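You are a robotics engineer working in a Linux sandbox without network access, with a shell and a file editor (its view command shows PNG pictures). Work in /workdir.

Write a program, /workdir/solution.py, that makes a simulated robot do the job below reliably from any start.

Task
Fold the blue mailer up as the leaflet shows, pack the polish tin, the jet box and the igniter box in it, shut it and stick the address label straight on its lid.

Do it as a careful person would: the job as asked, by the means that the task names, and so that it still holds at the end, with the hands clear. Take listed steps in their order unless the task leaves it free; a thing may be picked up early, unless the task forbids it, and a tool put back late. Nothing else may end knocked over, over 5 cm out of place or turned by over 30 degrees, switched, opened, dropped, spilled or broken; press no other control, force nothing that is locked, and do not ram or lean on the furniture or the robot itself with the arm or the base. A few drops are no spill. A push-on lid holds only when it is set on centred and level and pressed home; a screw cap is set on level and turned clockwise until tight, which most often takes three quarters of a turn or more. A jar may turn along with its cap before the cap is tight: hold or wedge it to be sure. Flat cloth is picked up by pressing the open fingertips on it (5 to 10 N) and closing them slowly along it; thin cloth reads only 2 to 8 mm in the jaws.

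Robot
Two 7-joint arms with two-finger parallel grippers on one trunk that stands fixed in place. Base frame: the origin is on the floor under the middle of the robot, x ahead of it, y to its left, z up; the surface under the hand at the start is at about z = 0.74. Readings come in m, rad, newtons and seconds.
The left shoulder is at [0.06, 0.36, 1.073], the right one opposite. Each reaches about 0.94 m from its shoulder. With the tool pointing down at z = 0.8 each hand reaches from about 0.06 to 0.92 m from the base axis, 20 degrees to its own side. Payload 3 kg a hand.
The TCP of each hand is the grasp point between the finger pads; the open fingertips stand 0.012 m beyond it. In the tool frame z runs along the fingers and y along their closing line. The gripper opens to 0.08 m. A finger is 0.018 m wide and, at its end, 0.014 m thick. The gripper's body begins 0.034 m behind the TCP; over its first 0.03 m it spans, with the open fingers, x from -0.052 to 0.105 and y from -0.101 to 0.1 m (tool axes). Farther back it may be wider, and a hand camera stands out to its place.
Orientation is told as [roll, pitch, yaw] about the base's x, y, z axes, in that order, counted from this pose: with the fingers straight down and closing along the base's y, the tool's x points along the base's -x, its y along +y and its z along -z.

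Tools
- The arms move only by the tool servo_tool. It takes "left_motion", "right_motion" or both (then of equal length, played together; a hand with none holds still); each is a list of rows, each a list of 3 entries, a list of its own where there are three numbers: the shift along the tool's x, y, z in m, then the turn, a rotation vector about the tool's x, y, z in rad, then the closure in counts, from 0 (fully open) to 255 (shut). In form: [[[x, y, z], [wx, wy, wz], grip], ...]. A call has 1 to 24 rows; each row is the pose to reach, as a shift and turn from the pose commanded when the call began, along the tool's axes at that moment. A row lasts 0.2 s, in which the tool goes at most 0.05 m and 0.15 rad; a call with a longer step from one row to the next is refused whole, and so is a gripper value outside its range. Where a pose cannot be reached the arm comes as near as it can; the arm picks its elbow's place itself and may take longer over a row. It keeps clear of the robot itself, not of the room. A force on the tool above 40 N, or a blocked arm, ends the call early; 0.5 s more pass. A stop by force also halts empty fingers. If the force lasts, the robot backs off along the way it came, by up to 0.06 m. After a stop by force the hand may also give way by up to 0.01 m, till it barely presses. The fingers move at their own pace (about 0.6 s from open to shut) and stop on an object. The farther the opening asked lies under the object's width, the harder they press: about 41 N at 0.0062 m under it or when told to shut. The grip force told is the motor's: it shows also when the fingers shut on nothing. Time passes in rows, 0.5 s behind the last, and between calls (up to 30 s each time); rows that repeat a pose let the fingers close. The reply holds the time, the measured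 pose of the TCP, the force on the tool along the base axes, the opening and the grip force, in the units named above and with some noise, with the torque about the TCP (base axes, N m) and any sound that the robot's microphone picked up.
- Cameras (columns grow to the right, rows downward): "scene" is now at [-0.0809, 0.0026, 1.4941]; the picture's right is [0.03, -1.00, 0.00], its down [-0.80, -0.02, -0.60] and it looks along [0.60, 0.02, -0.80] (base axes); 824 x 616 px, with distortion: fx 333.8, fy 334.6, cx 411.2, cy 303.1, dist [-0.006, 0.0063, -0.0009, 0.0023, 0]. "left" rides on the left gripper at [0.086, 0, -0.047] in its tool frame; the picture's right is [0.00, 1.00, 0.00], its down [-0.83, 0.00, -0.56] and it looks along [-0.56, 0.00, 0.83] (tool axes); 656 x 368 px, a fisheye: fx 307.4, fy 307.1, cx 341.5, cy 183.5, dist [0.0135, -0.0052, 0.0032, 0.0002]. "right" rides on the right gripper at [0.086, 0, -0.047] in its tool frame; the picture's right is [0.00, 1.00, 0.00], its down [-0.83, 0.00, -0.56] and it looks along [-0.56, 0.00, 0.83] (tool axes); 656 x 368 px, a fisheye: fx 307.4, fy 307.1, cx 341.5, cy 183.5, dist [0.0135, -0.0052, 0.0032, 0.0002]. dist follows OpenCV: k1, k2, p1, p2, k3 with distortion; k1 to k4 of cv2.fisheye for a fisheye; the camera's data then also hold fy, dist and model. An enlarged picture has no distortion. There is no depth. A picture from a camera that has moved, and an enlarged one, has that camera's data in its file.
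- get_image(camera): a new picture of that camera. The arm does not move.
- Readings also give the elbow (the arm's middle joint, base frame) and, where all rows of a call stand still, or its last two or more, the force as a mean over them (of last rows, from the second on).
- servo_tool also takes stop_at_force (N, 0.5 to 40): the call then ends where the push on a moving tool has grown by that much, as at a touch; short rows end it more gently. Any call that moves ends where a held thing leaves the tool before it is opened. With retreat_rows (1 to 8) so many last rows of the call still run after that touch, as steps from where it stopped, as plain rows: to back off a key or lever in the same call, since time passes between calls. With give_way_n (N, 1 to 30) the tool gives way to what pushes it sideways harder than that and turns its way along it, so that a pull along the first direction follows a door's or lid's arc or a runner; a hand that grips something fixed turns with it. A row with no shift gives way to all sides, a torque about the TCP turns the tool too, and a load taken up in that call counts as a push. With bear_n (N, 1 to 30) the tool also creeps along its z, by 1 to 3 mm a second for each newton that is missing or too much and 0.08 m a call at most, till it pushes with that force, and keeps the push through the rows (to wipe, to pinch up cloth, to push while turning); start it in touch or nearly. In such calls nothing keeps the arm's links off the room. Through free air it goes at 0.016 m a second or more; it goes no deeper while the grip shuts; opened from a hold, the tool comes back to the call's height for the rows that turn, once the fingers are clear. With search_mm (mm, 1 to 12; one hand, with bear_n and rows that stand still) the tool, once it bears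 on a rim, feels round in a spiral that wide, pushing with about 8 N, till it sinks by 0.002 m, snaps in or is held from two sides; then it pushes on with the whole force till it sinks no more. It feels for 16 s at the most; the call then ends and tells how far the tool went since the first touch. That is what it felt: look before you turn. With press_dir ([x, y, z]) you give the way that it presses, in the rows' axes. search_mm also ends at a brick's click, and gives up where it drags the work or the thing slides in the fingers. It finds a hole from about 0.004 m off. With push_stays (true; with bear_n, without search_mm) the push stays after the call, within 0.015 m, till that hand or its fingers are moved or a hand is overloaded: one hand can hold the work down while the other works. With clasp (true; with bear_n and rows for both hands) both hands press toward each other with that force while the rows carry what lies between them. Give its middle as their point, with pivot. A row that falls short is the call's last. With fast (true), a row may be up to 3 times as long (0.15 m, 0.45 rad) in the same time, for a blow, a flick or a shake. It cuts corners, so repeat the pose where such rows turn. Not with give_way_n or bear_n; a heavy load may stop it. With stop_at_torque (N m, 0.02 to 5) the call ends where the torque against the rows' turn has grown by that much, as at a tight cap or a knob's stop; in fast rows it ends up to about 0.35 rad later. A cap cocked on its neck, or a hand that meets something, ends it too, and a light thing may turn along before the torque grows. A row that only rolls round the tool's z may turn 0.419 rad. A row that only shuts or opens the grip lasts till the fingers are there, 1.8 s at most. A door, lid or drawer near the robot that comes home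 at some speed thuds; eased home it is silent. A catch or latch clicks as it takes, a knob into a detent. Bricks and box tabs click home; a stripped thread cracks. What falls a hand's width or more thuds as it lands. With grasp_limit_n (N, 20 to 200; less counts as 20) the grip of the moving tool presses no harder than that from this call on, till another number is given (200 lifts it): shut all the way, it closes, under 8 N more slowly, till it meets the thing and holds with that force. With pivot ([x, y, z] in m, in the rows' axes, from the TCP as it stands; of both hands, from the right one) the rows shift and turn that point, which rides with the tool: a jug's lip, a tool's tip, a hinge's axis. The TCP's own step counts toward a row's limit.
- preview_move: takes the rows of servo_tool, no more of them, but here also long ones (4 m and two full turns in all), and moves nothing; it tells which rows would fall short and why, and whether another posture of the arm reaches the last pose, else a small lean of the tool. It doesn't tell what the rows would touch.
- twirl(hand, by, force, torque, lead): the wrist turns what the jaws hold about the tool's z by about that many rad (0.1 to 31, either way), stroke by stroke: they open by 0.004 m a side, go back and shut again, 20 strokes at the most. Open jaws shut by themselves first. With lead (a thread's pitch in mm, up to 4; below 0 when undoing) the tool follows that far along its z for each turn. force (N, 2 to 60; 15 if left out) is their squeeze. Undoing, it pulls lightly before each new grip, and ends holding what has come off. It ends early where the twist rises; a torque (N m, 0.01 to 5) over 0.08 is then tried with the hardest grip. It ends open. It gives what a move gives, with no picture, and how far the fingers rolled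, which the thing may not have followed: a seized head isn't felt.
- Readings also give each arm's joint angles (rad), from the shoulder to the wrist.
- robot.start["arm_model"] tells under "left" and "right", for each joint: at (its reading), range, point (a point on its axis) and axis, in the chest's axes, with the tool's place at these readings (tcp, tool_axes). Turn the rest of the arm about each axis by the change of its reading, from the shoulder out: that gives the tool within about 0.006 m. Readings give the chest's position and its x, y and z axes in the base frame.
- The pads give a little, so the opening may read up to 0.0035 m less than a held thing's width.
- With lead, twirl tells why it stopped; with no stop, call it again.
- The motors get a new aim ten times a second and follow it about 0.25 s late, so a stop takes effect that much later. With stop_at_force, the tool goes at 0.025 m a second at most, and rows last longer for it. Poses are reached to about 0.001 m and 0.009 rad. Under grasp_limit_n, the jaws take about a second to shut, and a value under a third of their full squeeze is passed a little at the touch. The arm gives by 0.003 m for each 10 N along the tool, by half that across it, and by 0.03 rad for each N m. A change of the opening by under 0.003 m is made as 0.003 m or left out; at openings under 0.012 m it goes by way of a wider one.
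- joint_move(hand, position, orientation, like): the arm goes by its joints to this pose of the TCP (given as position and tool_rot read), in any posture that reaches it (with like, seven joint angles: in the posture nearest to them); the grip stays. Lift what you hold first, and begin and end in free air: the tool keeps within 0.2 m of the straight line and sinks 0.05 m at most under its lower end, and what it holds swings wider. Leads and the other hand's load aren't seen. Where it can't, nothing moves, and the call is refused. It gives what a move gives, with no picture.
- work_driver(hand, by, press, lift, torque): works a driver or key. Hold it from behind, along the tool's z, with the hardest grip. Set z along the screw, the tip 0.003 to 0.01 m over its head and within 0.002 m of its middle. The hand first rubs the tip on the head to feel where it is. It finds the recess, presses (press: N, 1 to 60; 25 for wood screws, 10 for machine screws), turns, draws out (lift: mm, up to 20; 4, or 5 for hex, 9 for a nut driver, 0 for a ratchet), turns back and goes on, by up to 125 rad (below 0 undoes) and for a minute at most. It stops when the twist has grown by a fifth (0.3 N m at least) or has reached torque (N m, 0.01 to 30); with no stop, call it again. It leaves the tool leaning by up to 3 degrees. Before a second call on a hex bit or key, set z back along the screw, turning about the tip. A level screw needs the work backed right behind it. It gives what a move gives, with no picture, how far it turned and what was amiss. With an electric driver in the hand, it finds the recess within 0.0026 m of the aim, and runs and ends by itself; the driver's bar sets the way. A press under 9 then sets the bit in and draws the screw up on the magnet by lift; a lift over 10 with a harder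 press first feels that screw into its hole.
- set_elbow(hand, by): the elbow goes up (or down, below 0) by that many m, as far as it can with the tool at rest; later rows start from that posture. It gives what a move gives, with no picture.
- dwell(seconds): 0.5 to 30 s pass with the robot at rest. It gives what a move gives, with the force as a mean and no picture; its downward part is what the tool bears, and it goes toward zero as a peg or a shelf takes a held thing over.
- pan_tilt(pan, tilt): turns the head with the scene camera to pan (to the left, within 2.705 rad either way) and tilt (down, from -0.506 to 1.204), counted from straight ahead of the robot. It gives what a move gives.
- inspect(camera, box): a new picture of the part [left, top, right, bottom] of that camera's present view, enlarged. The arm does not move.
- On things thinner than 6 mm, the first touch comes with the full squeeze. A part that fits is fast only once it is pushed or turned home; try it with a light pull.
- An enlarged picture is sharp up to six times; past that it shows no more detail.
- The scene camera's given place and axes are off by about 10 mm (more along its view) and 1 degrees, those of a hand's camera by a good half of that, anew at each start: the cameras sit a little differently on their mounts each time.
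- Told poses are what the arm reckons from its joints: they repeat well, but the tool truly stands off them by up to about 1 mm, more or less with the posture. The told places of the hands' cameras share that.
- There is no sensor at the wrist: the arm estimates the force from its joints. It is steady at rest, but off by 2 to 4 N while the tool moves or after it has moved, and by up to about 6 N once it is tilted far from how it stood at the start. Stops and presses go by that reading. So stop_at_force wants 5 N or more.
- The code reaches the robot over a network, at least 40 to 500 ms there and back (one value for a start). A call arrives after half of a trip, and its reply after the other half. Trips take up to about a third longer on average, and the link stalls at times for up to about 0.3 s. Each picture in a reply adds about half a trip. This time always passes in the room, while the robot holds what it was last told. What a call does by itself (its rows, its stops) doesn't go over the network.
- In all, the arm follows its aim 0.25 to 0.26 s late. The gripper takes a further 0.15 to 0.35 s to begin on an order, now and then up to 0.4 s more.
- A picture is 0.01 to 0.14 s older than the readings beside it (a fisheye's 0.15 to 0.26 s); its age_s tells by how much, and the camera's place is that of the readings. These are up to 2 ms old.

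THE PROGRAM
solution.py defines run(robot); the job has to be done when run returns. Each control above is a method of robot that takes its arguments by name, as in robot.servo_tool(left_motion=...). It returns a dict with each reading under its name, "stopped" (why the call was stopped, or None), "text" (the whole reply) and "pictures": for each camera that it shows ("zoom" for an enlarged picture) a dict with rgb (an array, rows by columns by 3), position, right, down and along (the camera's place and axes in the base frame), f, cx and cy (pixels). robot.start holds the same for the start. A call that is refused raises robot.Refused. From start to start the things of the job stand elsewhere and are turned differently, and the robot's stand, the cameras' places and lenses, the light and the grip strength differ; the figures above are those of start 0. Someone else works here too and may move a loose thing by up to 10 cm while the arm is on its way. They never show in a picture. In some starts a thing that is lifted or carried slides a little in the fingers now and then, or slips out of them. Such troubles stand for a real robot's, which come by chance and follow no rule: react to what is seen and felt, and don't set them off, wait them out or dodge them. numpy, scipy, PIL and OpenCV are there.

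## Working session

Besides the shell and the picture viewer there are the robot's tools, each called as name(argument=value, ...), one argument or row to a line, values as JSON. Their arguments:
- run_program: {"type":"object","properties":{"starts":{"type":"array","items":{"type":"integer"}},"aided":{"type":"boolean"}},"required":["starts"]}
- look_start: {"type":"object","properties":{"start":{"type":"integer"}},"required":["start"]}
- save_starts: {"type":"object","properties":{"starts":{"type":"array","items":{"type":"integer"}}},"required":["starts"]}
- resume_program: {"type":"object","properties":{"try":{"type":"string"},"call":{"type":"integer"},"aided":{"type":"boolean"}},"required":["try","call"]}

Start 0 reads:
t: 0.0
left_position: [0.54, 0.4353, 1.0926]
left_tool_rot: [0.0, 0.0, 0.0]
left_force: [0.0, 0.0, 0.0]
left_moment: [0.0, 0.0, 0.0]
left_opening: 0.08
left_grip_force: 0.0
left_joint angles: [-0.159, -0.201, 0.003, 2.239, 0.0, 1.103, -0.155]
left_elbow: [0.078, 0.363, 1.3991]
right_position: [0.4846, -0.0262, 1.095]
right_tool_rot: [0.0, 0.0, 0.0]
right_force: [0.0, 0.0, 0.0]
right_moment: [0.0, 0.0, 0.0]
right_opening: 0.08
right_grip_force: 0.0
right_joint angles: [0.569, -0.04, 0.096, 2.054, 0.003, 1.127, 0.663]
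right_elbow: [0.114, -0.316, 1.3921]
chest position: [-0.0, -0.0, 1.0731]
chest axes: [[1.0, 0.0, 0.0], [0.0, 1.0, 0.0], [0.0, 0.0, 1.0]]
head pan, tilt: [0.031, 0.927]
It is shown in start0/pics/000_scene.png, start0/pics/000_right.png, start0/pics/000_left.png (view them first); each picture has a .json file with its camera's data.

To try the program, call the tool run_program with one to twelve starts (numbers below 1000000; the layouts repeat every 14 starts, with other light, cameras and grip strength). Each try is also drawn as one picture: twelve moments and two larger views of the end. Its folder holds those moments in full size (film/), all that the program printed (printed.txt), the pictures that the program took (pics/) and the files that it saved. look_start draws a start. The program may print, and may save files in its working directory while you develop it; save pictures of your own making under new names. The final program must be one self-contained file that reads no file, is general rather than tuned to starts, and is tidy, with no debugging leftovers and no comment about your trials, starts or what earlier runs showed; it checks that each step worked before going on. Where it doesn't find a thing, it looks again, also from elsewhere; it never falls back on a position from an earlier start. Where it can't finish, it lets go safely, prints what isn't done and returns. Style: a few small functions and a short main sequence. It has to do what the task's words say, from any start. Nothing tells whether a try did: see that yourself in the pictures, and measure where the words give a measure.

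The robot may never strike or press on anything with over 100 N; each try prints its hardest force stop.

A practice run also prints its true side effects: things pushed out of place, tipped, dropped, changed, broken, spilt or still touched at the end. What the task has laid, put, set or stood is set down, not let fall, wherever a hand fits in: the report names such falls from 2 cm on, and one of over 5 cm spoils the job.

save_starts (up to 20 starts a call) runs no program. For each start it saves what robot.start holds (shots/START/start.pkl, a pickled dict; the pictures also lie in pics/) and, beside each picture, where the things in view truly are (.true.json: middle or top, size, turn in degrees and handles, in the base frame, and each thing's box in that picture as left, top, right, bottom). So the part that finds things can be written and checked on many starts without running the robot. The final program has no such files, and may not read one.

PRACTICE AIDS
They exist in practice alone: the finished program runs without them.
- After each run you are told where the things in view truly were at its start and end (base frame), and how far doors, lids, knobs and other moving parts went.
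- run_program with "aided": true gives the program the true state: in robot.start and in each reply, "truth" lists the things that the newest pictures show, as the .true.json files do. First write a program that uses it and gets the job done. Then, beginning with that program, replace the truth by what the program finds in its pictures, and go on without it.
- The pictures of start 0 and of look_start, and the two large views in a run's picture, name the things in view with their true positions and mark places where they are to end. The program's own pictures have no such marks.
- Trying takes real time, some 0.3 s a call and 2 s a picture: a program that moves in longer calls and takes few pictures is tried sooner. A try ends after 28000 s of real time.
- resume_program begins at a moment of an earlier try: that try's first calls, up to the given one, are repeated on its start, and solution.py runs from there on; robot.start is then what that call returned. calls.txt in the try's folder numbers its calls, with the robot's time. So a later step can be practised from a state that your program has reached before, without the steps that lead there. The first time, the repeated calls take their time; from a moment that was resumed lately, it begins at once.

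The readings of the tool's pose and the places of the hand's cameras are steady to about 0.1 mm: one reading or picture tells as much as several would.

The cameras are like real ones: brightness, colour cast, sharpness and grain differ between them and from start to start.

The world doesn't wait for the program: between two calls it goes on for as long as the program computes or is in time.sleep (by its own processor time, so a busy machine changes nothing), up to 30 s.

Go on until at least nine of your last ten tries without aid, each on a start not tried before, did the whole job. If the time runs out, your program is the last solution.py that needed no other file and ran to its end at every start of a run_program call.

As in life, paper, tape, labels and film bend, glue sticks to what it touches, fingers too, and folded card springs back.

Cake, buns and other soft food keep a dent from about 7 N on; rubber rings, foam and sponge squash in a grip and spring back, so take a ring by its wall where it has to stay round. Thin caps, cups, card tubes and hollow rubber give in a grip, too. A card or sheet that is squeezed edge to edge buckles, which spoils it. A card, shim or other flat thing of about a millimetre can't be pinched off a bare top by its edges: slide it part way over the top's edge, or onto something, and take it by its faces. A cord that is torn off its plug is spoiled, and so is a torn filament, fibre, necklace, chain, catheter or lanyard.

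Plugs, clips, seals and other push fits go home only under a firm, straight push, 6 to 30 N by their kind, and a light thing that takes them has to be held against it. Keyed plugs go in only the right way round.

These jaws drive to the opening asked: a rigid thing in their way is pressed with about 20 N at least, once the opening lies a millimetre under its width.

```bash
cd /workdir; ls -laR . | head -50; cat start0/pics/*.json; nproc; free -g
```

```text
.:
total 16
drwxr-xr-x  4 agent agent 4096 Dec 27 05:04 .
drwxr-xr-x 22 root  root  4096 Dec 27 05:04 ..
drwxr-xr-x  2 agent agent 4096 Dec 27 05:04 pics
drwxr-xr-x  3 agent agent 4096 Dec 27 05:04 start0

./pics:
total 8
drwxr-xr-x 2 agent agent 4096 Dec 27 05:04 .
drwxr-xr-x 4 agent agent 4096 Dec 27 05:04 ..

./start0:
total 12
drwxr-xr-x 3 agent agent 4096 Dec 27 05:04 .
drwxr-xr-x 4 agent agent 4096 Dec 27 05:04 ..
drwxr-xr-x 2 agent agent 4096 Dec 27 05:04 pics

./start0/pics:
total 1352
drwxr-xr-x 2 agent agent   4096 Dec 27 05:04 .
drwxr-xr-x 3 agent agent   4096 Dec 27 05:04 ..
-rw-r--r-- 1 agent agent    270 Jan  1  1970 000_left.json
-rw-r--r-- 1 agent agent 385273 Jan  1  1970 000_left.png
-rw-r--r-- 1 agent agent    271 Jan  1  1970 000_right.json
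-rw-r--r-- 1 agent agent 310369 Jan  1  1970 000_right.png
-rw-r--r-- 1 agent agent    277 Jan  1  1970 000_scene.json
-rw-r--r-- 1 agent agent 662045 Jan  1  1970 000_scene.png
{"position": [0.4541, 0.4351, 1.1401], "right": [-0.0006, 1.0, 0.002], "down": [0.8276, -0.0007, 0.5614], "along": [0.5614, 0.002, -0.8276], "f": 307.4, "cx": 341.5, "cy": 183.5, "fy": 307.1, "dist": [0.0135, -0.0052, 0.0032, 0.0002], "model": "fisheye", "age_s": 0.236}{"position": [0.3991, -0.0267, 1.142], "right": [-0.0012, 1.0, 0.0014], "down": [0.8272, 0.0003, 0.5619], "along": [0.5619, 0.0019, -0.8272], "f": 307.4, "cx": 341.5, "cy": 183.5, "fy": 307.1, "dist": [0.0135, -0.0052, 0.0032, 0.0002], "model": "fisheye", "age_s": 0.193}{"position": [-0.0809, 0.0026, 1.4941], "right": [0.0307, -0.9995, 0.0], "down": [-0.7988, -0.0245, -0.6011], "along": [0.6008, 0.0184, -0.7992], "f": 333.8, "cx": 411.2, "cy": 303.1, "fy": 334.6, "dist": [-0.006, 0.0063, -0.0009, 0.0023, 0], "model": "radial", "age_s": 0.048}2
               total        used        free      shared  buff/cache   available
Mem:               3           0           3           0           0           3
Swap:              0           0           0
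```

View /workdir/start0/pics/000_scene.png

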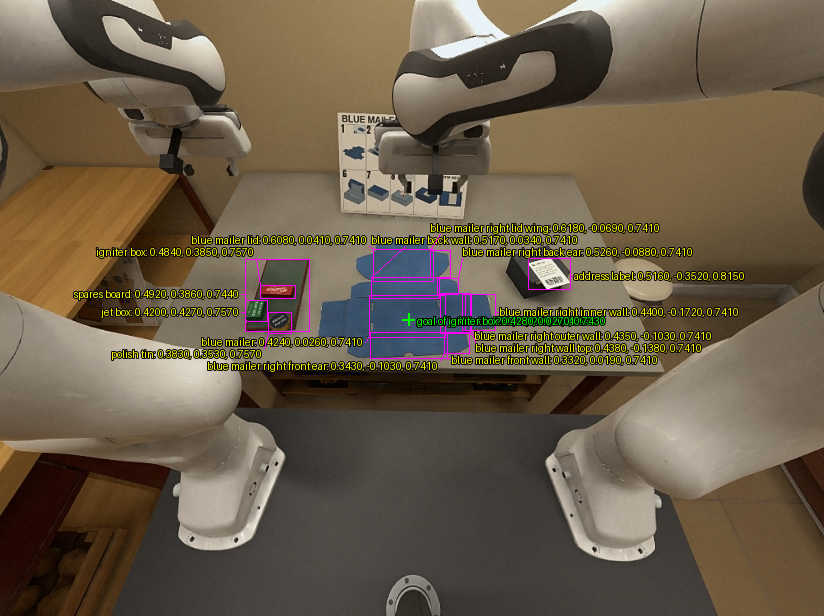

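View /workdir/start0/pics/000_right.png

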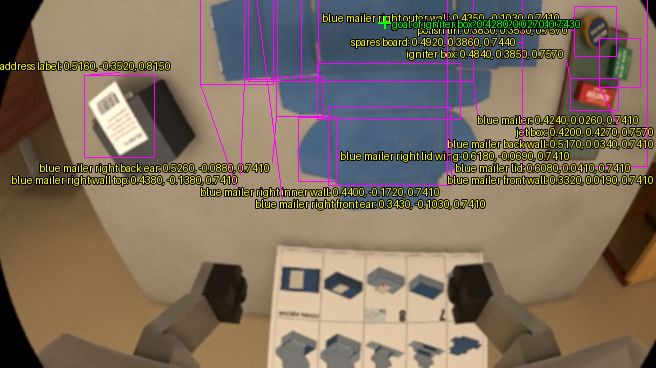

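View /workdir/start0/pics/000_left.png

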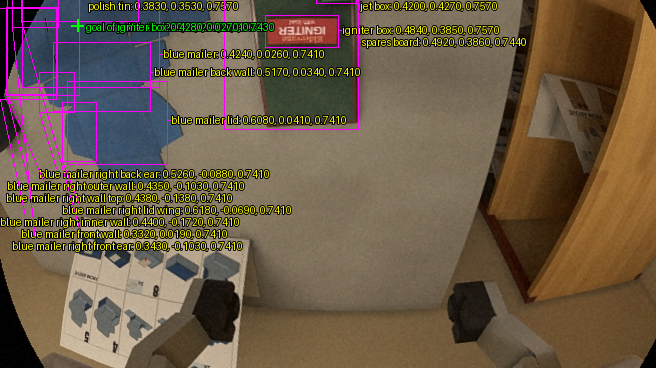

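save_starts(
  starts=[0,1,2,3,4,5,6,7,8,9,10,11,12,13],
)

```text
shots/0: start.pkl, pics/000_scene.true.json, pics/000_right.true.json, pics/000_left.true.json
shots/1: start.pkl, pics/000_scene.true.json, pics/000_right.true.json, pics/000_left.true.json
shots/2: start.pkl, pics/000_scene.true.json, pics/000_right.true.json, pics/000_left.true.json
shots/3: start.pkl, pics/000_scene.true.json, pics/000_right.true.json, pics/000_left.true.json
shots/4: start.pkl, pics/000_scene.true.json, pics/000_right.true.json, pics/000_left.true.json
shots/5: start.pkl, pics/000_scene.true.json, pics/000_right.true.json, pics/000_left.true.json
shots/6: start.pkl, pics/000_scene.true.json, pics/000_right.true.json, pics/000_left.true.json
shots/7: start.pkl, pics/000_scene.true.json, pics/000_right.true.json, pics/000_left.true.json
shots/8: start.pkl, pics/000_scene.true.json, pics/000_right.true.json, pics/000_left.true.json
shots/9: start.pkl, pics/000_scene.true.json, pics/000_right.true.json, pics/000_left.true.json
shots/10: start.pkl, pics/000_scene.true.json, pics/000_right.true.json, pics/000_left.true.json
shots/11: start.pkl, pics/000_scene.true.json, pics/000_right.true.json, pics/000_left.true.json
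shots/12: start.pkl, pics/000_scene.true.json, pics/000_right.true.json, pics/000_left.true.json
shots/13: start.pkl, pics/000_scene.true.json, pics/000_right.true.json, pics/000_left.true.json
```

```bash
cd /workdir; ls -R shots/0; cat shots/0/pics/000_scene.true.json; python3 -c "
import pickle
d=pickle.load(open('shots/0/start.pkl','rb'))
for k,v in d.items():
    if k!='pictures': print(k, v)
    else:
        for c,p in v.items(): print(c, {a:(b if a!='rgb' else b.shape) for a,b in p.items()})
"; python3 -V; pip list 2>/dev/null
```

```text
shots/0:
pics
start.pkl

shots/0/pics:
000_left.json
000_left.png
000_left.true.json
000_right.json
000_right.png
000_right.true.json
000_scene.json
000_scene.png
000_scene.true.json
{"time_s": 0.0, "things": [{"name": "blue mailer", "centre": [0.424, 0.026, 0.741], "size": [0.196, 0.123, 0.003], "yaw": -85.0, "tilt": 0, "foot_top_z": [0.74, 0.743], "box": [369, 295, 445, 337]}, {"name": "polish tin", "centre": [0.383, 0.353, 0.757], "size": [0.054, 0.054, 0.017], "yaw": -48.0, "tilt": 0, "foot_top_z": [0.749, 0.766], "box": [268, 312, 291, 333]}, {"name": "blue mailer inside", "top": [0.428, 0.027, 0.743], "size": [0.152, 0.096], "yaw": -85.0}, {"name": "jet box", "centre": [0.42, 0.427, 0.757], "size": [0.056, 0.04, 0.017], "yaw": 4.0, "tilt": 0, "foot_top_z": [0.749, 0.766], "box": [245, 300, 267, 321]}, {"name": "igniter box", "centre": [0.484, 0.385, 0.757], "size": [0.085, 0.032, 0.017], "yaw": -91.0, "tilt": 0, "foot_top_z": [0.749, 0.766], "box": [260, 285, 295, 298]}, {"name": "address label", "centre": [0.516, -0.352, 0.815], "size": [0.07, 0.095, 0.0], "yaw": -70.0, "tilt": 0, "foot_top_z": [0.814, 0.816], "box": [528, 258, 570, 289]}, {"name": "spares board", "centre": [0.492, 0.386, 0.744], "size": [0.13, 0.25, 0.009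], "yaw": -87.0, "tilt": 0, "foot_top_z": [0.74, 0.749], "box": [245, 259, 309, 331]}, {"name": "blue mailer back wall", "centre": [0.517, 0.034, 0.741], "moves": "turns", "axis": [0.08, -1.0, 0.0], "pivot": [0.486, 0.031, 0.741], "now": -0.0, "shut_open": [90.0, 0.0], "box": [371, 277, 439, 298]}, {"name": "blue mailer right back ear", "centre": [0.526, -0.088, 0.741], "handles": [[0.524, -0.111, 0.741]], "moves": "turns", "axis": [-1.0, -0.08, 0.0], "pivot": [0.526, -0.061, 0.741], "now": 0.0, "shut_open": [90.0, 0.0], "box": [437, 278, 458, 294]}, {"name": "blue mailer right outer wall", "centre": [0.435, -0.103, 0.741], "moves": "turns", "axis": [-1.0, -0.08, 0.0], "pivot": [0.432, -0.072, 0.741], "now": 0.0, "shut_open": [90.0, 0.0], "box": [440, 293, 470, 333]}, {"name": "blue mailer right wall top", "centre": [0.438, -0.138, 0.741], "moves": "turns", "axis": [-1.0, -0.08, 0.0], "pivot": [0.437, -0.134, 0.741], "now": 0.0, "shut_open": [90.0, 0.0], "box": [462, 294, 471, 330]}, {"name": "blue mailer right lid wing", "centre": [0.618, -0.069, 0.741], "handles": [[0.633, -0.09, 0.741]], "moves": "turns", "axis": [-1.0, -0.08, 0.0], "pivot": [0.614, -0.046, 0.741], "now": 0.0, "shut_open": [90.0, 0.0], "box": [430, 250, 450, 277]}, {"name": "blue mailer lid", "centre": [0.608, 0.041, 0.741], "moves": "turns", "axis": [0.08, -1.0, 0.0], "pivot": [0.549, 0.036, 0.741], "now": -0.0, "shut_open": [90.0, 0.0], "box": [373, 249, 433, 281]}, {"name": "blue mailer right inner wall", "centre": [0.44, -0.172, 0.741], "handles": [[0.442, -0.195, 0.741]], "moves": "turns", "axis": [-1.0, -0.08, 0.0], "pivot": [0.438, -0.141, 0.741], "now": 0.0, "shut_open": [90.0, 0.0], "box": [465, 294, 495, 330]}, {"name": "blue mailer front wall", "centre": [0.332, 0.019, 0.741], "moves": "turns",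 "axis": [-0.08, 1.0, 0.0], "pivot": [0.363, 0.021, 0.741], "now": 0.0, "shut_open": [90.0, 0.0], "box": [370, 332, 447, 358]}, {"name": "blue mailer right front ear", "centre": [0.343, -0.103, 0.741], "handles": [[0.349, -0.125, 0.741]], "moves": "turns", "axis": [-1.0, -0.08, 0.0], "pivot": [0.339, -0.076, 0.741], "now": -0.0, "shut_open": [90.0, 0.0], "box": [444, 332, 469, 353]}]}stopped None
text t: 0.0
left_position: [0.54, 0.4353, 1.0926]
left_tool_rot: [0.0, 0.0, 0.0]
left_force: [0.0, 0.0, 0.0]
left_moment: [0.0, 0.0, 0.0]
left_opening: 0.08
left_grip_force: 0.0
left_joint angles: [-0.159, -0.201, 0.003, 2.239, 0.0, 1.103, -0.155]
left_elbow: [0.078, 0.363, 1.3991]
right_position: [0.4846, -0.0262, 1.095]
right_tool_rot: [0.0, 0.0, 0.0]
right_force: [0.0, 0.0, 0.0]
right_moment: [0.0, 0.0, 0.0]
right_opening: 0.08
right_grip_force: 0.0
right_joint angles: [0.569, -0.04, 0.096, 2.054, 0.003, 1.127, 0.663]
right_elbow: [0.114, -0.316, 1.3921]
chest position: [-0.0, -0.0, 1.0731]
chest axes: [[1.0, 0.0, 0.0], [0.0, 1.0, 0.0], [0.0, 0.0, 1.0]]
head pan, tilt: [0.031, 0.927]
t 0.0
left_position [0.54, 0.4353, 1.0926]
left_tool_rot [0.0, 0.0, 0.0]
left_force [0.0, 0.0, 0.0]
left_moment [0.0, 0.0, 0.0]
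left_opening 0.08
left_grip_force 0.0
left_joint angles [-0.159, -0.201, 0.003, 2.239, 0.0, 1.103, -0.155]
left_elbow [0.078, 0.363, 1.3991]
right_position [0.4846, -0.0262, 1.095]
right_tool_rot [0.0, 0.0, 0.0]
right_force [0.0, 0.0, 0.0]
right_moment [0.0, 0.0, 0.0]
right_opening 0.08
right_grip_force 0.0
right_joint angles [0.569, -0.04, 0.096, 2.054, 0.003, 1.127, 0.663]
right_elbow [0.114, -0.316, 1.3921]
chest position [-0.0, -0.0, 1.0731]
chest axes [[1.0, 0.0, 0.0], [0.0, 1.0, 0.0], [0.0, 0.0, 1.0]]
head pan, tilt [0.031, 0.927]
scene {'position': array([-0.0809,  0.0026,  1.4941]), 'right': array([ 0.0307, -0.9995,  0.    ]), 'down': array([-0.7988, -0.0245, -0.6011]), 'along': array([ 0.6008,  0.0184, -0.7992]), 'f': 333.8, 'cx': 411.2, 'cy': 303.1, 'fy': 334.6, 'dist': array([-0.006 ,  0.0063, -0.0009,  0.0023,  0.    ]), 'model': 'radial', 'age_s': 0.048, 'rgb': (616, 824, 3)}
right {'position': array([ 0.3991, -0.0267,  1.142 ]), 'right': array([-0.0012,  1.    ,  0.0014]), 'down': array([8.272e-01, 3.000e-04, 5.619e-01]), 'along': array([ 0.5619,  0.0019, -0.8272]), 'f': 307.4, 'cx': 341.5, 'cy': 183.5, 'fy': 307.1, 'dist': array([ 0.0135, -0.0052,  0.0032,  0.0002]), 'model': 'fisheye', 'age_s': 0.193, 'rgb': (368, 656, 3)}
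left {'position': array([0.4541, 0.4351, 1.1401]), 'right': array([-6.e-04,  1.e+00,  2.e-03]), 'down': array([ 8.276e-01, -7.000e-04,  5.614e-01]), 'along': array([ 0.5614,  0.002 , -0.8276]), 'f': 307.4, 'cx': 341.5, 'cy': 183.5, 'fy': 307.1, 'dist': array([ 0.0135, -0.0052,  0.0032,  0.0002]), 'model': 'fisheye', 'age_s': 0.236, 'rgb': (368, 656, 3)}
arm_model {'left': {'at': [-0.15917, -0.20019, 0.00349, 2.23856, 0.00017, 1.10322, -0.15603], 'range': [[-2.86234, 2.86234], [-1.72788, 1.72788], [-2.86234, 2.86234], [0.10472, 3.03687], [-2.86234, 2.86234], [-0.57596, 3.12414], [-3.64774, 2.07694]], 'point': [[0.06, 0.36, 0.0], [0.06, 0.36, 0.0], [-0.0021, 0.35, 0.3097], [0.0778, 0.3626, 0.3261], [0.4532, 0.4216, 0.2267], [0.4532, 0.4216, 0.2267], [0.5401, 0.4353, 0.1197]], 'axis': [[0.0, 0.0, -1.0], [-0.1586, 0.9873, 0.0], [0.1964, 0.0315, -0.98], [-0.1551, 0.9879, 0.0007], [-0.8818, -0.1388, 0.4507], [-0.1552, 0.9879, 0.0006], [0.0001, -0.0006, 1.0]], 'slides': [False, False, False, False, False, False, False], 'tcp': [0.5401, 0.4354, 0.0197], 'tool_axes': [[-1.0, 0.0002, 0.0001], [0.0002, 1.0, 0.0006], [-0.0001, 0.0006, -1.0]]}, 'right': {'at': [0.56915, -0.04067, 0.09582, 2.05478, 0.00419, 1.12696, 0.6627], 'range': [[-2.86234, 2.86234], [-1.72788, 1.72788], [-2.86234, 2.86234], [0.10472, 3.03687], [-2.86234, 2.86234], [-0.57596, 3.12414], [-3.64774, 2.07694]], 'point': [[0.06, -0.36, 0.0], [0.06, -0.36, 0.0], [0.0492, -0.3669, 0.3157], [0.1141, -0.316, 0.3191], [0.4151, -0.0805, 0.2288], [0.4151, -0.0805, 0.2288], [0.4845, -0.0263, 0.1218]], 'axis': [[0.0, 0.0, 1.0], [-0.5389, 0.8424, 0.0], [-0.0342, -0.0219, 0.9992], [-0.6169, 0.787, -0.0039], [0.7119, 0.5559, -0.4291], [-0.6155, 0.7881, -0.0001], [0.0004, 0.0001, -1.0]], 'slides': [False, False, False, False, False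, False, False], 'tcp': [0.4846, -0.0263, 0.0218], 'tool_axes': [[-1.0, -0.0004, -0.0004], [-0.0004, 1.0, 0.0001], [0.0004, 0.0001, -1.0]]}}
Python 3.13.15
```

```bash
cd /workdir; python3 -c "
import json
for s in range(14):
    print('---',s)
    seen={}
    for c in ['scene','left','right']:
        d=json.load(open(f'shots/{s}/pics/000_{c}.true.json'))
        for t in d['things']: seen.setdefault(t['name'],t)
    for n,t in seen.items():
        if 'moves' in t: continue
        print(n,t.get('centre',t.get('top')),t.get('size'),t.get('yaw'),t.get('foot_top_z'))
    import pickle
    d=pickle.load(open(f'shots/{s}/start.pkl','rb'))
    print(d['left_position'],d['right_position'],d['head pan, tilt'],d['chest position'], d['left_tool_rot'], d['right_tool_rot'])
"; python3 -c "
import cv2,scipy,numpy,PIL;print(cv2.__version__,scipy.__version__,numpy.__version__,PIL.__version__)
import pkgutil;print([m.name for m in pkgutil.iter_modules() if 'site-packages' in str(m.module_finder)])"
python3 - <<E
from PIL import Image
W=Image.new('RGB',(4*520,4*330))
for s in range(14):
    im=Image.open(f'shots/{s}/pics/000_scene.png').crop((150,90,670,420))
    W.paste(im,((s%4)*520,(s//4)*330))
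W.save('all.png')
E
```

```text
--- 0
blue mailer [0.424, 0.026, 0.741] [0.196, 0.123, 0.003] -85.0 [0.74, 0.743]
polish tin [0.383, 0.353, 0.757] [0.054, 0.054, 0.017] -48.0 [0.749, 0.766]
blue mailer inside [0.428, 0.027, 0.743] [0.152, 0.096] -85.0 None
jet box [0.42, 0.427, 0.757] [0.056, 0.04, 0.017] 4.0 [0.749, 0.766]
igniter box [0.484, 0.385, 0.757] [0.085, 0.032, 0.017] -91.0 [0.749, 0.766]
address label [0.516, -0.352, 0.815] [0.07, 0.095, 0.0] -70.0 [0.814, 0.816]
spares board [0.492, 0.386, 0.744] [0.13, 0.25, 0.009] -87.0 [0.74, 0.749]
[0.54, 0.4353, 1.0926] [0.4846, -0.0262, 1.095] [0.031, 0.927] [-0.0, -0.0, 1.0731] [0.0, 0.0, 0.0] [0.0, 0.0, 0.0]
--- 1
blue mailer [0.515, -0.117, 0.741] [0.196, 0.123, 0.003] -92.0 [0.74, 0.743]
polish tin [0.501, 0.329, 0.757] [0.054, 0.054, 0.017] -176.0 [0.749, 0.766]
blue mailer inside [0.519, -0.117, 0.743] [0.152, 0.096] -92.0 None
jet box [0.485, 0.219, 0.757] [0.056, 0.04, 0.017] 97.0 [0.749, 0.766]
igniter box [0.568, 0.267, 0.757] [0.085, 0.032, 0.017] -100.0 [0.749, 0.766]
address label [0.614, -0.428, 0.815] [0.07, 0.095, 0.0] -126.0 [0.814, 0.816]
spares board [0.576, 0.266, 0.744] [0.13, 0.25, 0.009] -96.0 [0.74, 0.749]
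label feeder [0.643, -0.449, 0.777] [0.12, 0.118, 0.075] -126.0 [0.74, 0.815]
[0.5452, 0.2821, 1.0687] [0.5837, -0.2632, 1.0461] [-0.11, 0.831] [0.0, -0.0001, 1.0731] [0.0, 0.0, 0.0] [0.0, -0.002, 0.002]
--- 2
blue mailer [0.477, -0.056, 0.741] [0.196, 0.123, 0.003] -94.0 [0.74, 0.743]
polish tin [0.433, 0.24, 0.757] [0.054, 0.054, 0.017] 110.0 [0.749, 0.766]
blue mailer inside [0.481, -0.056, 0.743] [0.152, 0.096] -94.0 None
jet box [0.424, 0.323, 0.757] [0.056, 0.04, 0.017] 46.0 [0.749, 0.766]
igniter box [0.515, 0.28, 0.757] [0.085, 0.032, 0.017] -92.0 [0.749, 0.766]
address label [0.531, -0.451, 0.815] [0.07, 0.095, 0.0] -61.0 [0.814, 0.816]
spares board [0.523, 0.28, 0.744] [0.13, 0.25, 0.009] -88.0 [0.74, 0.749]
[0.508, 0.2244, 1.0198] [0.5296, -0.1958, 1.0886] [-0.068, 1.086] [-0.0, 0.0, 1.0729] [0.0, 0.0, 0.0] [0.0, 0.0, -0.001]
--- 3
blue mailer [0.466, -0.048, 0.741] [0.196, 0.123, 0.003] -91.0 [0.74, 0.743]
polish tin [0.626, 0.303, 0.757] [0.054, 0.054, 0.017] -100.0 [0.749, 0.766]
blue mailer inside [0.47, -0.049, 0.743] [0.152, 0.096] -91.0 None
jet box [0.435, 0.309, 0.757] [0.056, 0.04, 0.017] 17.0 [0.749, 0.766]
igniter box [0.547, 0.316, 0.757] [0.085, 0.032, 0.017] -104.0 [0.749, 0.766]
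address label [0.534, -0.364, 0.815] [0.07, 0.095, 0.0] -124.0 [0.814, 0.816]
label feeder [0.563, -0.384, 0.777] [0.12, 0.118, 0.075] -124.0 [0.74, 0.815]
[0.5238, 0.3285, 1.1278] [0.5622, -0.1865, 1.0313] [-0.059, 0.888] [-0.0001, -0.0, 1.0733] [0.0, 0.0, 0.0] [0.0, 0.0, 0.0]
--- 4
blue mailer [0.522, 0.085, 0.742] [0.196, 0.123, 0.003] -100.0 [0.74, 0.743]
polish tin [0.49, 0.332, 0.754] [0.054, 0.054, 0.017] -135.0 [0.738, 0.77]
blue mailer inside [0.526, 0.084, 0.743] [0.152, 0.096] -100.0 None
jet box [0.473, 0.443, 0.757] [0.056, 0.04, 0.017] -179.0 [0.749, 0.766]
igniter box [0.573, 0.413, 0.757] [0.085, 0.032, 0.017] -99.0 [0.749, 0.766]
address label [0.587, -0.232, 0.815] [0.07, 0.095, 0.0] -127.0 [0.814, 0.816]
spares board [0.581, 0.412, 0.744] [0.13, 0.25, 0.009] -95.0 [0.74, 0.749]
[0.4744, 0.4548, 1.0491] [0.4088, -0.0427, 1.0636] [0.051, 0.862] [-0.0001, -0.0001, 1.0729] [-0.002, 0.0, 0.0] [0.0, 0.0, 0.0]
--- 5
blue mailer [0.423, 0.025, 0.741] [0.196, 0.123, 0.003] -96.0 [0.74, 0.743]
polish tin [0.56, 0.352, 0.757] [0.054, 0.054, 0.017] -97.0 [0.749, 0.766]
blue mailer inside [0.427, 0.024, 0.743] [0.152, 0.096] -96.0 None
jet box [0.377, 0.367, 0.757] [0.056, 0.04, 0.017] 27.0 [0.749, 0.766]
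igniter box [0.481, 0.362, 0.757] [0.085, 0.032, 0.017] -101.0 [0.749, 0.766]
address label [0.508, -0.302, 0.815] [0.07, 0.095, 0.0] -103.0 [0.814, 0.816]
spares board [0.489, 0.361, 0.744] [0.13, 0.25, 0.009] -97.0 [0.74, 0.749]
label feeder [0.542, -0.31, 0.777] [0.12, 0.118, 0.075] -103.0 [0.74, 0.815]
[0.4747, 0.3944, 1.0667] [0.5227, -0.1011, 1.0632] [0.024, 0.897] [0.0001, -0.0001, 1.073] [0.0, 0.0, 0.002] [0.002, 0.0, -0.002]
--- 6
blue mailer [0.565, 0.017, 0.741] [0.196, 0.123, 0.003] -89.0 [0.74, 0.743]
polish tin [0.521, 0.289, 0.748] [0.054, 0.054, 0.017] -174.0 [0.74, 0.757]
blue mailer inside [0.569, 0.017, 0.743] [0.152, 0.096] -89.0 None
jet box [0.571, 0.414, 0.757] [0.056, 0.04, 0.017] 56.0 [0.749, 0.766]
igniter box [0.651, 0.38, 0.757] [0.085, 0.032, 0.017] -105.0 [0.749, 0.766]
address label [0.644, -0.388, 0.815] [0.07, 0.095, 0.0] -70.0 [0.814, 0.816]
label feeder [0.677, -0.376, 0.777] [0.12, 0.118, 0.075] -70.0 [0.74, 0.815]
[0.4641, 0.365, 1.1159] [0.6329, -0.141, 1.0431] [0.056, 0.827] [0.0, 0.0001, 1.0731] [0.0, 0.0, 0.0] [0.0, 0.0, 0.0]
--- 7
blue mailer [0.442, 0.02, 0.741] [0.196, 0.123, 0.003] -90.0 [0.74, 0.743]
polish tin [0.58, 0.407, 0.757] [0.054, 0.054, 0.017] -80.0 [0.749, 0.766]
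blue mailer inside [0.446, 0.02, 0.743] [0.152, 0.096] -90.0 None
jet box [0.391, 0.415, 0.757] [0.056, 0.04, 0.017] 53.0 [0.749, 0.766]
igniter box [0.501, 0.394, 0.757] [0.085, 0.032, 0.017] -84.0 [0.749, 0.766]
address label [0.51, -0.362, 0.815] [0.07, 0.095, 0.0] -75.0 [0.814, 0.816]
spares board [0.509, 0.395, 0.744] [0.13, 0.25, 0.009] -80.0 [0.74, 0.749]
[0.4986, 0.3874, 1.0248] [0.4062, -0.058, 1.1124] [-0.019, 0.918] [-0.0001, 0.0001, 1.0729] [0.0, 0.002, 0.0] [0.0, 0.0, 0.002]
--- 8
blue mailer [0.366, -0.165, 0.741] [0.196, 0.123, 0.003] -91.0 [0.74, 0.743]
polish tin [0.499, 0.216, 0.757] [0.054, 0.054, 0.017] -106.0 [0.749, 0.766]
blue mailer inside [0.37, -0.165, 0.743] [0.152, 0.096] -91.0 None
jet box [0.342, 0.302, 0.757] [0.056, 0.04, 0.017] -25.0 [0.749, 0.766]
igniter box [0.422, 0.239, 0.757] [0.085, 0.032, 0.017] -110.0 [0.749, 0.766]
address label [0.431, -0.508, 0.815] [0.07, 0.095, 0.0] -104.0 [0.814, 0.816]
spares board [0.429, 0.236, 0.744] [0.13, 0.25, 0.009] -106.0 [0.74, 0.749]
label feeder [0.465, -0.517, 0.777] [0.12, 0.118, 0.075] -104.0 [0.74, 0.815]
mailer leaflet [0.867, -0.156, 0.873] [0.42, 0.193, 0.265] -93.0 [0.74, 1.005]
[0.5542, 0.1379, 1.0854] [0.614, -0.3356, 1.0772] [-0.127, 0.949] [0.0001, 0.0001, 1.0729] [0.002, 0.0, 0.0] [0.002, 0.0, -0.002]
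--- 9
blue mailer [0.528, 0.004, 0.741] [0.196, 0.123, 0.003] -93.0 [0.74, 0.743]
polish tin [0.679, 0.363, 0.757] [0.054, 0.054, 0.017] -76.0 [0.749, 0.766]
blue mailer inside [0.532, 0.004, 0.743] [0.152, 0.096] -93.0 None
jet box [0.482, 0.276, 0.755] [0.056, 0.04, 0.017] -127.0 [0.74, 0.769]
igniter box [0.601, 0.343, 0.757] [0.085, 0.032, 0.017] -80.0 [0.749, 0.766]
address label [0.58, -0.412, 0.815] [0.07, 0.095, 0.0] -75.0 [0.814, 0.816]
spares board [0.609, 0.345, 0.744] [0.13, 0.25, 0.009] -76.0 [0.74, 0.749]
[0.4638, 0.3019, 1.0359] [0.5126, -0.0936, 1.0774] [-0.066, 0.878] [-0.0, 0.0, 1.073] [0.0, 0.0, 0.002] [0.0, 0.0, 0.0]
--- 10
blue mailer [0.418, 0.077, 0.741] [0.196, 0.123, 0.003] -91.0 [0.74, 0.743]
polish tin [0.56, 0.431, 0.757] [0.054, 0.054, 0.017] -85.0 [0.749, 0.766]
blue mailer inside [0.422, 0.077, 0.743] [0.152, 0.096] -91.0 None
jet box [0.376, 0.385, 0.757] [0.056, 0.04, 0.017] -150.0 [0.749, 0.766]
igniter box [0.48, 0.424, 0.757] [0.085, 0.032, 0.017] -89.0 [0.749, 0.766]
address label [0.504, -0.324, 0.815] [0.07, 0.095, 0.0] -58.0 [0.814, 0.816]
[0.4025, 0.3329, 1.1278] [0.5397, 0.0062, 1.0889] [0.009, 0.944] [0.0001, 0.0001, 1.0729] [0.0, -0.002, 0.0] [0.0, 0.0, 0.0]
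--- 11
blue mailer [0.519, -0.056, 0.741] [0.196, 0.123, 0.003] -82.0 [0.74, 0.743]
polish tin [0.514, 0.246, 0.757] [0.054, 0.054, 0.017] -136.0 [0.749, 0.766]
blue mailer inside [0.523, -0.056, 0.743] [0.152, 0.096] -82.0 None
jet box [0.467, 0.332, 0.757] [0.056, 0.04, 0.017] 118.0 [0.74, 0.774]
igniter box [0.587, 0.278, 0.757] [0.085, 0.032, 0.017] -93.0 [0.749, 0.766]
address label [0.62, -0.429, 0.815] [0.07, 0.095, 0.0] -119.0 [0.814, 0.816]
spares board [0.595, 0.278, 0.744] [0.13, 0.25, 0.009] -89.0 [0.74, 0.749]
[0.5833, 0.3182, 1.1031] [0.4977, -0.1619, 1.0201] [-0.012, 0.857] [-0.0001, -0.0001, 1.0728] [0.0, 0.0, 0.002] [0.0, 0.0, 0.0]
--- 12
blue mailer [0.426, 0.08, 0.741] [0.196, 0.123, 0.003] -90.0 [0.74, 0.743]
polish tin [0.575, 0.406, 0.757] [0.054, 0.054, 0.017] -86.0 [0.749, 0.766]
blue mailer inside [0.43, 0.08, 0.743] [0.152, 0.096] -90.0 None
jet box [0.39, 0.349, 0.757] [0.056, 0.04, 0.017] 112.0 [0.749, 0.766]
igniter box [0.495, 0.401, 0.757] [0.085, 0.032, 0.017] -90.0 [0.749, 0.766]
address label [0.494, -0.261, 0.815] [0.07, 0.095, 0.0] -113.0 [0.814, 0.816]
spares board [0.503, 0.402, 0.744] [0.13, 0.25, 0.009] -86.0 [0.74, 0.749]
mailer leaflet [0.903, 0.069, 0.873] [0.42, 0.193, 0.265] -82.0 [0.74, 1.005]
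[0.4838, 0.4346, 1.1043] [0.624, 0.0205, 1.1171] [0.049, 0.901] [-0.0001, -0.0, 1.0731] [0.0, 0.002, -0.002] [0.0, 0.0, 0.0]
--- 13
blue mailer [0.572, 0.024, 0.741] [0.196, 0.123, 0.003] -91.0 [0.74, 0.743]
polish tin [0.691, 0.408, 0.757] [0.054, 0.054, 0.017] -75.0 [0.749, 0.766]
blue mailer inside [0.576, 0.024, 0.743] [0.152, 0.096] -91.0 None
jet box [0.549, 0.408, 0.757] [0.056, 0.04, 0.017] -84.0 [0.749, 0.766]
igniter box [0.613, 0.388, 0.757] [0.085, 0.032, 0.017] -79.0 [0.749, 0.766]
address label [0.66, -0.385, 0.815] [0.07, 0.095, 0.0] -76.0 [0.814, 0.816]
spares board [0.621, 0.39, 0.744] [0.13, 0.25, 0.009] -75.0 [0.74, 0.749]
label feeder [0.695, -0.377, 0.777] [0.12, 0.118, 0.075] -76.0 [0.74, 0.815]
[0.4964, 0.4142, 1.0354] [0.6447, -0.1527, 1.0789] [0.028, 0.803] [0.0, 0.0002, 1.073] [0.0, 0.0, 0.0] [0.0, 0.002, 0.002]
4.12.0 1.16.1 2.3.5 12.3.0
['OpenGL', 'PIL', 'absl', 'etils', 'fsspec', 'glfw', 'importlib_resources', 'mujoco', 'numpy', 'scipy', 'typing_extensions', 'zipp']
```

View /workdir/all.png

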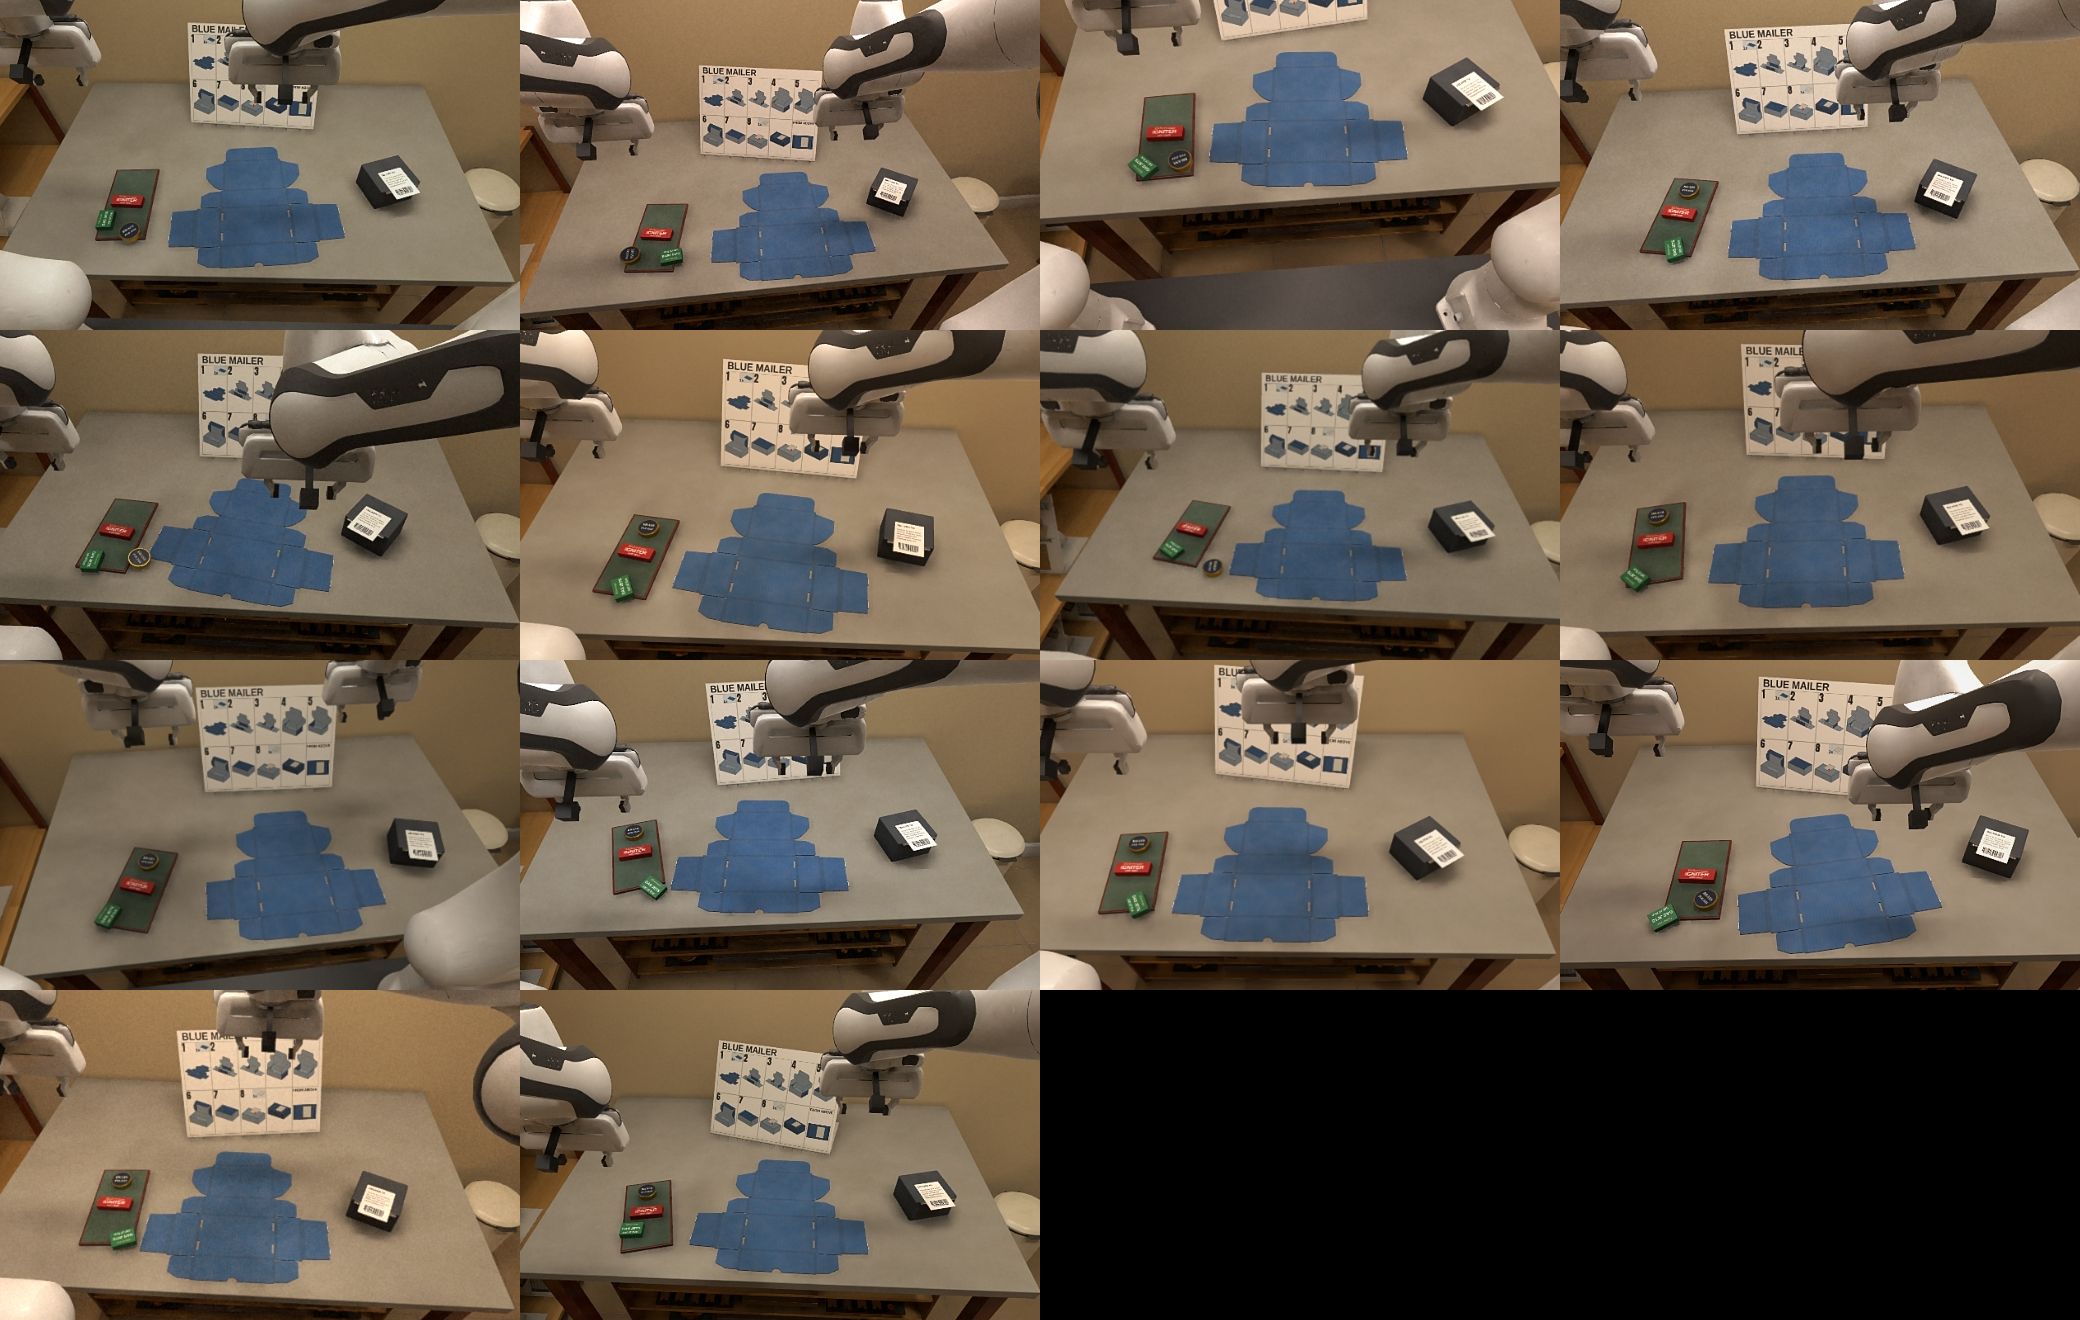

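```bash
cd /workdir; cat > solution.py <<'E'
import numpy as np, json
def run(robot):
    print(robot.start.get('truth'))
    r = robot.inspect(camera='scene', box=[340,110,490,225])
    print(r['text'])
    print({k:(v if k!='rgb' else v.shape) for k,v in r['pictures']['zoom'].items()})
    for box in ([345,125,420,175],[410,125,485,175],[345,170,420,220],[410,170,485,220],[345,235,545,385],[525,240,605,310],[240,270,340,375]):
        robot.inspect(camera='scene', box=box)
E
```

```text
(no output)
```

run_program(
  starts=[8],
  aided=true,
)

```text
start 8: the program ran to its end; ended at 5 s after 8 calls; force stops 0; side effects: none; picture: runs/002_start8/film.png
truly, at the start (base frame, m): blue mailer middle [0.366, -0.165, 0.741], turned -91.0 degrees; polish tin middle [0.499, 0.216, 0.757], turned -106.0 degrees; blue mailer inside top [0.37, -0.165, 0.743], turned -91.0 degrees; jet box middle [0.342, 0.302, 0.757], turned -25.0 degrees; igniter box middle [0.422, 0.239, 0.757], turned -110.0 degrees; address label middle [0.431, -0.508, 0.815], turned -104.0 degrees; blue mailer right lid wing middle [0.55, -0.278, 0.741], turned to 0.0 degrees (shut 90.0, open 0.0); blue mailer right back ear middle [0.456, -0.289, 0.741], turned to 0.0 degrees (shut 90.0, open 0.0); blue mailer tuck flap middle [0.638, -0.169, 0.741], turned to -0.0 degrees (shut 90.0, open 0.0); spares board middle [0.429, 0.236, 0.744], turned -106.0 degrees; label feeder middle [0.465, -0.517, 0.777], turned -104.0 degrees; blue mailer lid middle [0.55, -0.168, 0.741], turned to -0.0 degrees (shut 90.0, open 0.0); blue mailer left lid wing middle [0.553, -0.057, 0.741], turned to 0.0 degrees (shut 90.0, open 0.0); mailer leaflet middle [0.867, -0.156, 0.873],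 turned -93.0 degrees; blue mailer left back ear middle [0.459, -0.044, 0.741], turned to 0.0 degrees (shut 90.0, open 0.0); blue mailer left inner wall middle [0.369, 0.034, 0.741], turned to 0.0 degrees (shut 90.0, open 0.0)
truly, at the end (base frame, m): blue mailer middle [0.366, -0.165, 0.741], turned -91.0 degrees; polish tin middle [0.499, 0.216, 0.757], turned -106.0 degrees; blue mailer inside top [0.37, -0.165, 0.743], turned -91.0 degrees; jet box middle [0.342, 0.302, 0.757], turned -25.0 degrees; igniter box middle [0.422, 0.239, 0.757], turned -110.0 degrees; address label middle [0.431, -0.508, 0.815], turned -104.0 degrees; blue mailer right lid wing middle [0.55, -0.278, 0.741], turned to 0.0 degrees (shut 90.0, open 0.0); blue mailer right back ear middle [0.456, -0.289, 0.741], turned to 0.0 degrees (shut 90.0, open 0.0); blue mailer tuck flap middle [0.638, -0.169, 0.741], turned to -0.0 degrees (shut 90.0, open 0.0); spares board middle [0.429, 0.236, 0.744], turned -106.0 degrees; label feeder middle [0.465, -0.517, 0.777], turned -104.0 degrees; blue mailer lid middle [0.55, -0.168, 0.741], turned to -0.0 degrees (shut 90.0, open 0.0); blue mailer left lid wing middle [0.553, -0.057, 0.741], turned to 0.0 degrees (shut 90.0, open 0.0); mailer leaflet middle [0.867, -0.156, 0.873], turned -93.0 degrees; blue mailer left back ear middle [0.459, -0.044, 0.741], turned to 0.0 degrees (shut 90.0, open 0.0); blue mailer left inner wall middle [0.369, 0.034, 0.741], turned to 0.0 degrees (shut 90.0, open 0.0)
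truly, parts that move: blue mailer right lid wing turns from 90 (shut) to 0 (open) degrees: 0 at the start, 0 to 0 on the way, 0 at the end; blue mailer right back ear turns from 90 (shut) to 0 (open) degrees: 0 at the start, 0 to 0 on the way, 0 at the end; blue mailer tuck flap turns from 90 (shut) to 0 (open) degrees: -0 at the start, -0 to -0 on the way, -0 at the end; blue mailer lid turns from 90 (shut) to 0 (open) degrees: -0 at the start, -0 to -0 on the way, -0 at the end; blue mailer left lid wing turns from 90 (shut) to 0 (open) degrees: 0 at the start, 0 to 0 on the way, 0 at the end; blue mailer left back ear turns from 90 (shut) to 0 (open) degrees: 0 at the start, 0 to 0 on the way, 0 at the end; blue mailer left inner wall turns from 90 (shut) to 0 (open) degrees: 0 at the start, 0 to 0 on the way, 0 at the end
e': [0.085, 0.032, 0.017], 'yaw': -110.0, 'tilt': 0, 'foot_top_z': [0.749, 0.766]}, {'name': 'address label', 'centre': [0.431, -0.508, 0.815], 'size': [0.07, 0.095, 0.0], 'yaw': -104.0, 'tilt': 0, 'foot_top_z': [0.814, 0.816]}, {'name': 'blue mailer right lid wing', 'centre': [0.55, -0.278, 0.741], 'handles': [[0.562, -0.301, 0.741]], 'moves': 'turns', 'axis': [-1.0, 0.01, 0.0], 'pivot': [0.547, -0.254, 0.741], 'now': 0.0, 'shut_open': [90.0, 0.0]}, {'name': 'blue mailer right back ear', 'centre': [0.456, -0.289, 0.741], 'handles': [[0.452, -0.31, 0.741]], 'moves': 'turns', 'axis': [-1.0, 0.01, 0.0], 'pivot': [0.458, -0.261, 0.741], 'now': 0.0, 'shut_open': [90.0, 0.0]}, {'name': 'blue mailer tuck flap', 'centre': [0.638, -0.169, 0.741], 'handles': [[0.658, -0.169, 0.741]], 'moves': 'turns', 'axis': [-0.01, -1.0, 0.0], 'pivot': [0.61, -0.168, 0.741], 'now': -0.0, 'shut_open': [90.0, 0.0]}, {'name': 'spares board', 'centre': [0.429, 0.236, 0.744],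 'size': [0.13, 0.25, 0.009], 'yaw': -106.0, 'tilt': 0, 'foot_top_z': [0.74, 0.749]}, {'name': 'label feeder', 'centre': [0.465, -0.517, 0.777], 'size': [0.12, 0.118, 0.075], 'yaw': -104.0, 'tilt': 0, 'foot_top_z': [0.74, 0.815]}, {'name': 'blue mailer lid', 'centre': [0.55, -0.168, 0.741], 'moves': 'turns', 'axis': [-0.01, -1.0, 0.0], 'pivot': [0.49, -0.167, 0.741], 'now': -0.0, 'shut_open': [90.0, 0.0]}, {'name': 'blue mailer left lid wing', 'centre': [0.553, -0.057, 0.741], 'handles': [[0.566, -0.035, 0.741]], 'moves': 'turns', 'axis': [1.0, -0.01, 0.0], 'pivot': [0.55, -0.081, 0.741], 'now': 0.0, 'shut_open': [90.0, 0.0]}, {'name': 'mailer leaflet', 'centre': [0.867, -0.156, 0.873], 'size': [0.42, 0.193, 0.265], 'yaw': -93.0, 'tilt': 0, 'foot_top_z': [0.74, 1.005]}, {'name': 'blue mailer left back ear', 'centre': [0.459, -0.044, 0.741], 'handles': [[0.456, -0.022, 0.741]], 'moves': 'turns', 'axis': [1.0, -0.01, 0.0], 'pivot': [0.461, -0.071, 0.741], 'now': 0.0, 'shut_open': [90.0, 0.0]}, {'name': 'blue mailer left inner wall', 'centre': [0.369, 0.034, 0.741], 'handles': [[0.369, 0.058, 0.741]], 'moves': 'turns', 'axis': [1.0, -0.01, 0.0], 'pivot': [0.368, 0.003, 0.741], 'now': 0.0, 'shut_open': [90.0, 0.0]}]
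5.33 times; it has an f, cx and cy of its own
{'position': array([-0.0832, -0.0104,  1.4921]), 'right': array([-0.1279, -0.9918,  0.    ]), 'down': array([-0.8068,  0.1041, -0.5816]), 'along': array([ 0.5768, -0.0744, -0.8135]), 'f': 1806.3, 'cx': 393.0, 'cy': 1027.7, 'age_s': 0.022, 'rgb': (613, 824, 3)}
```

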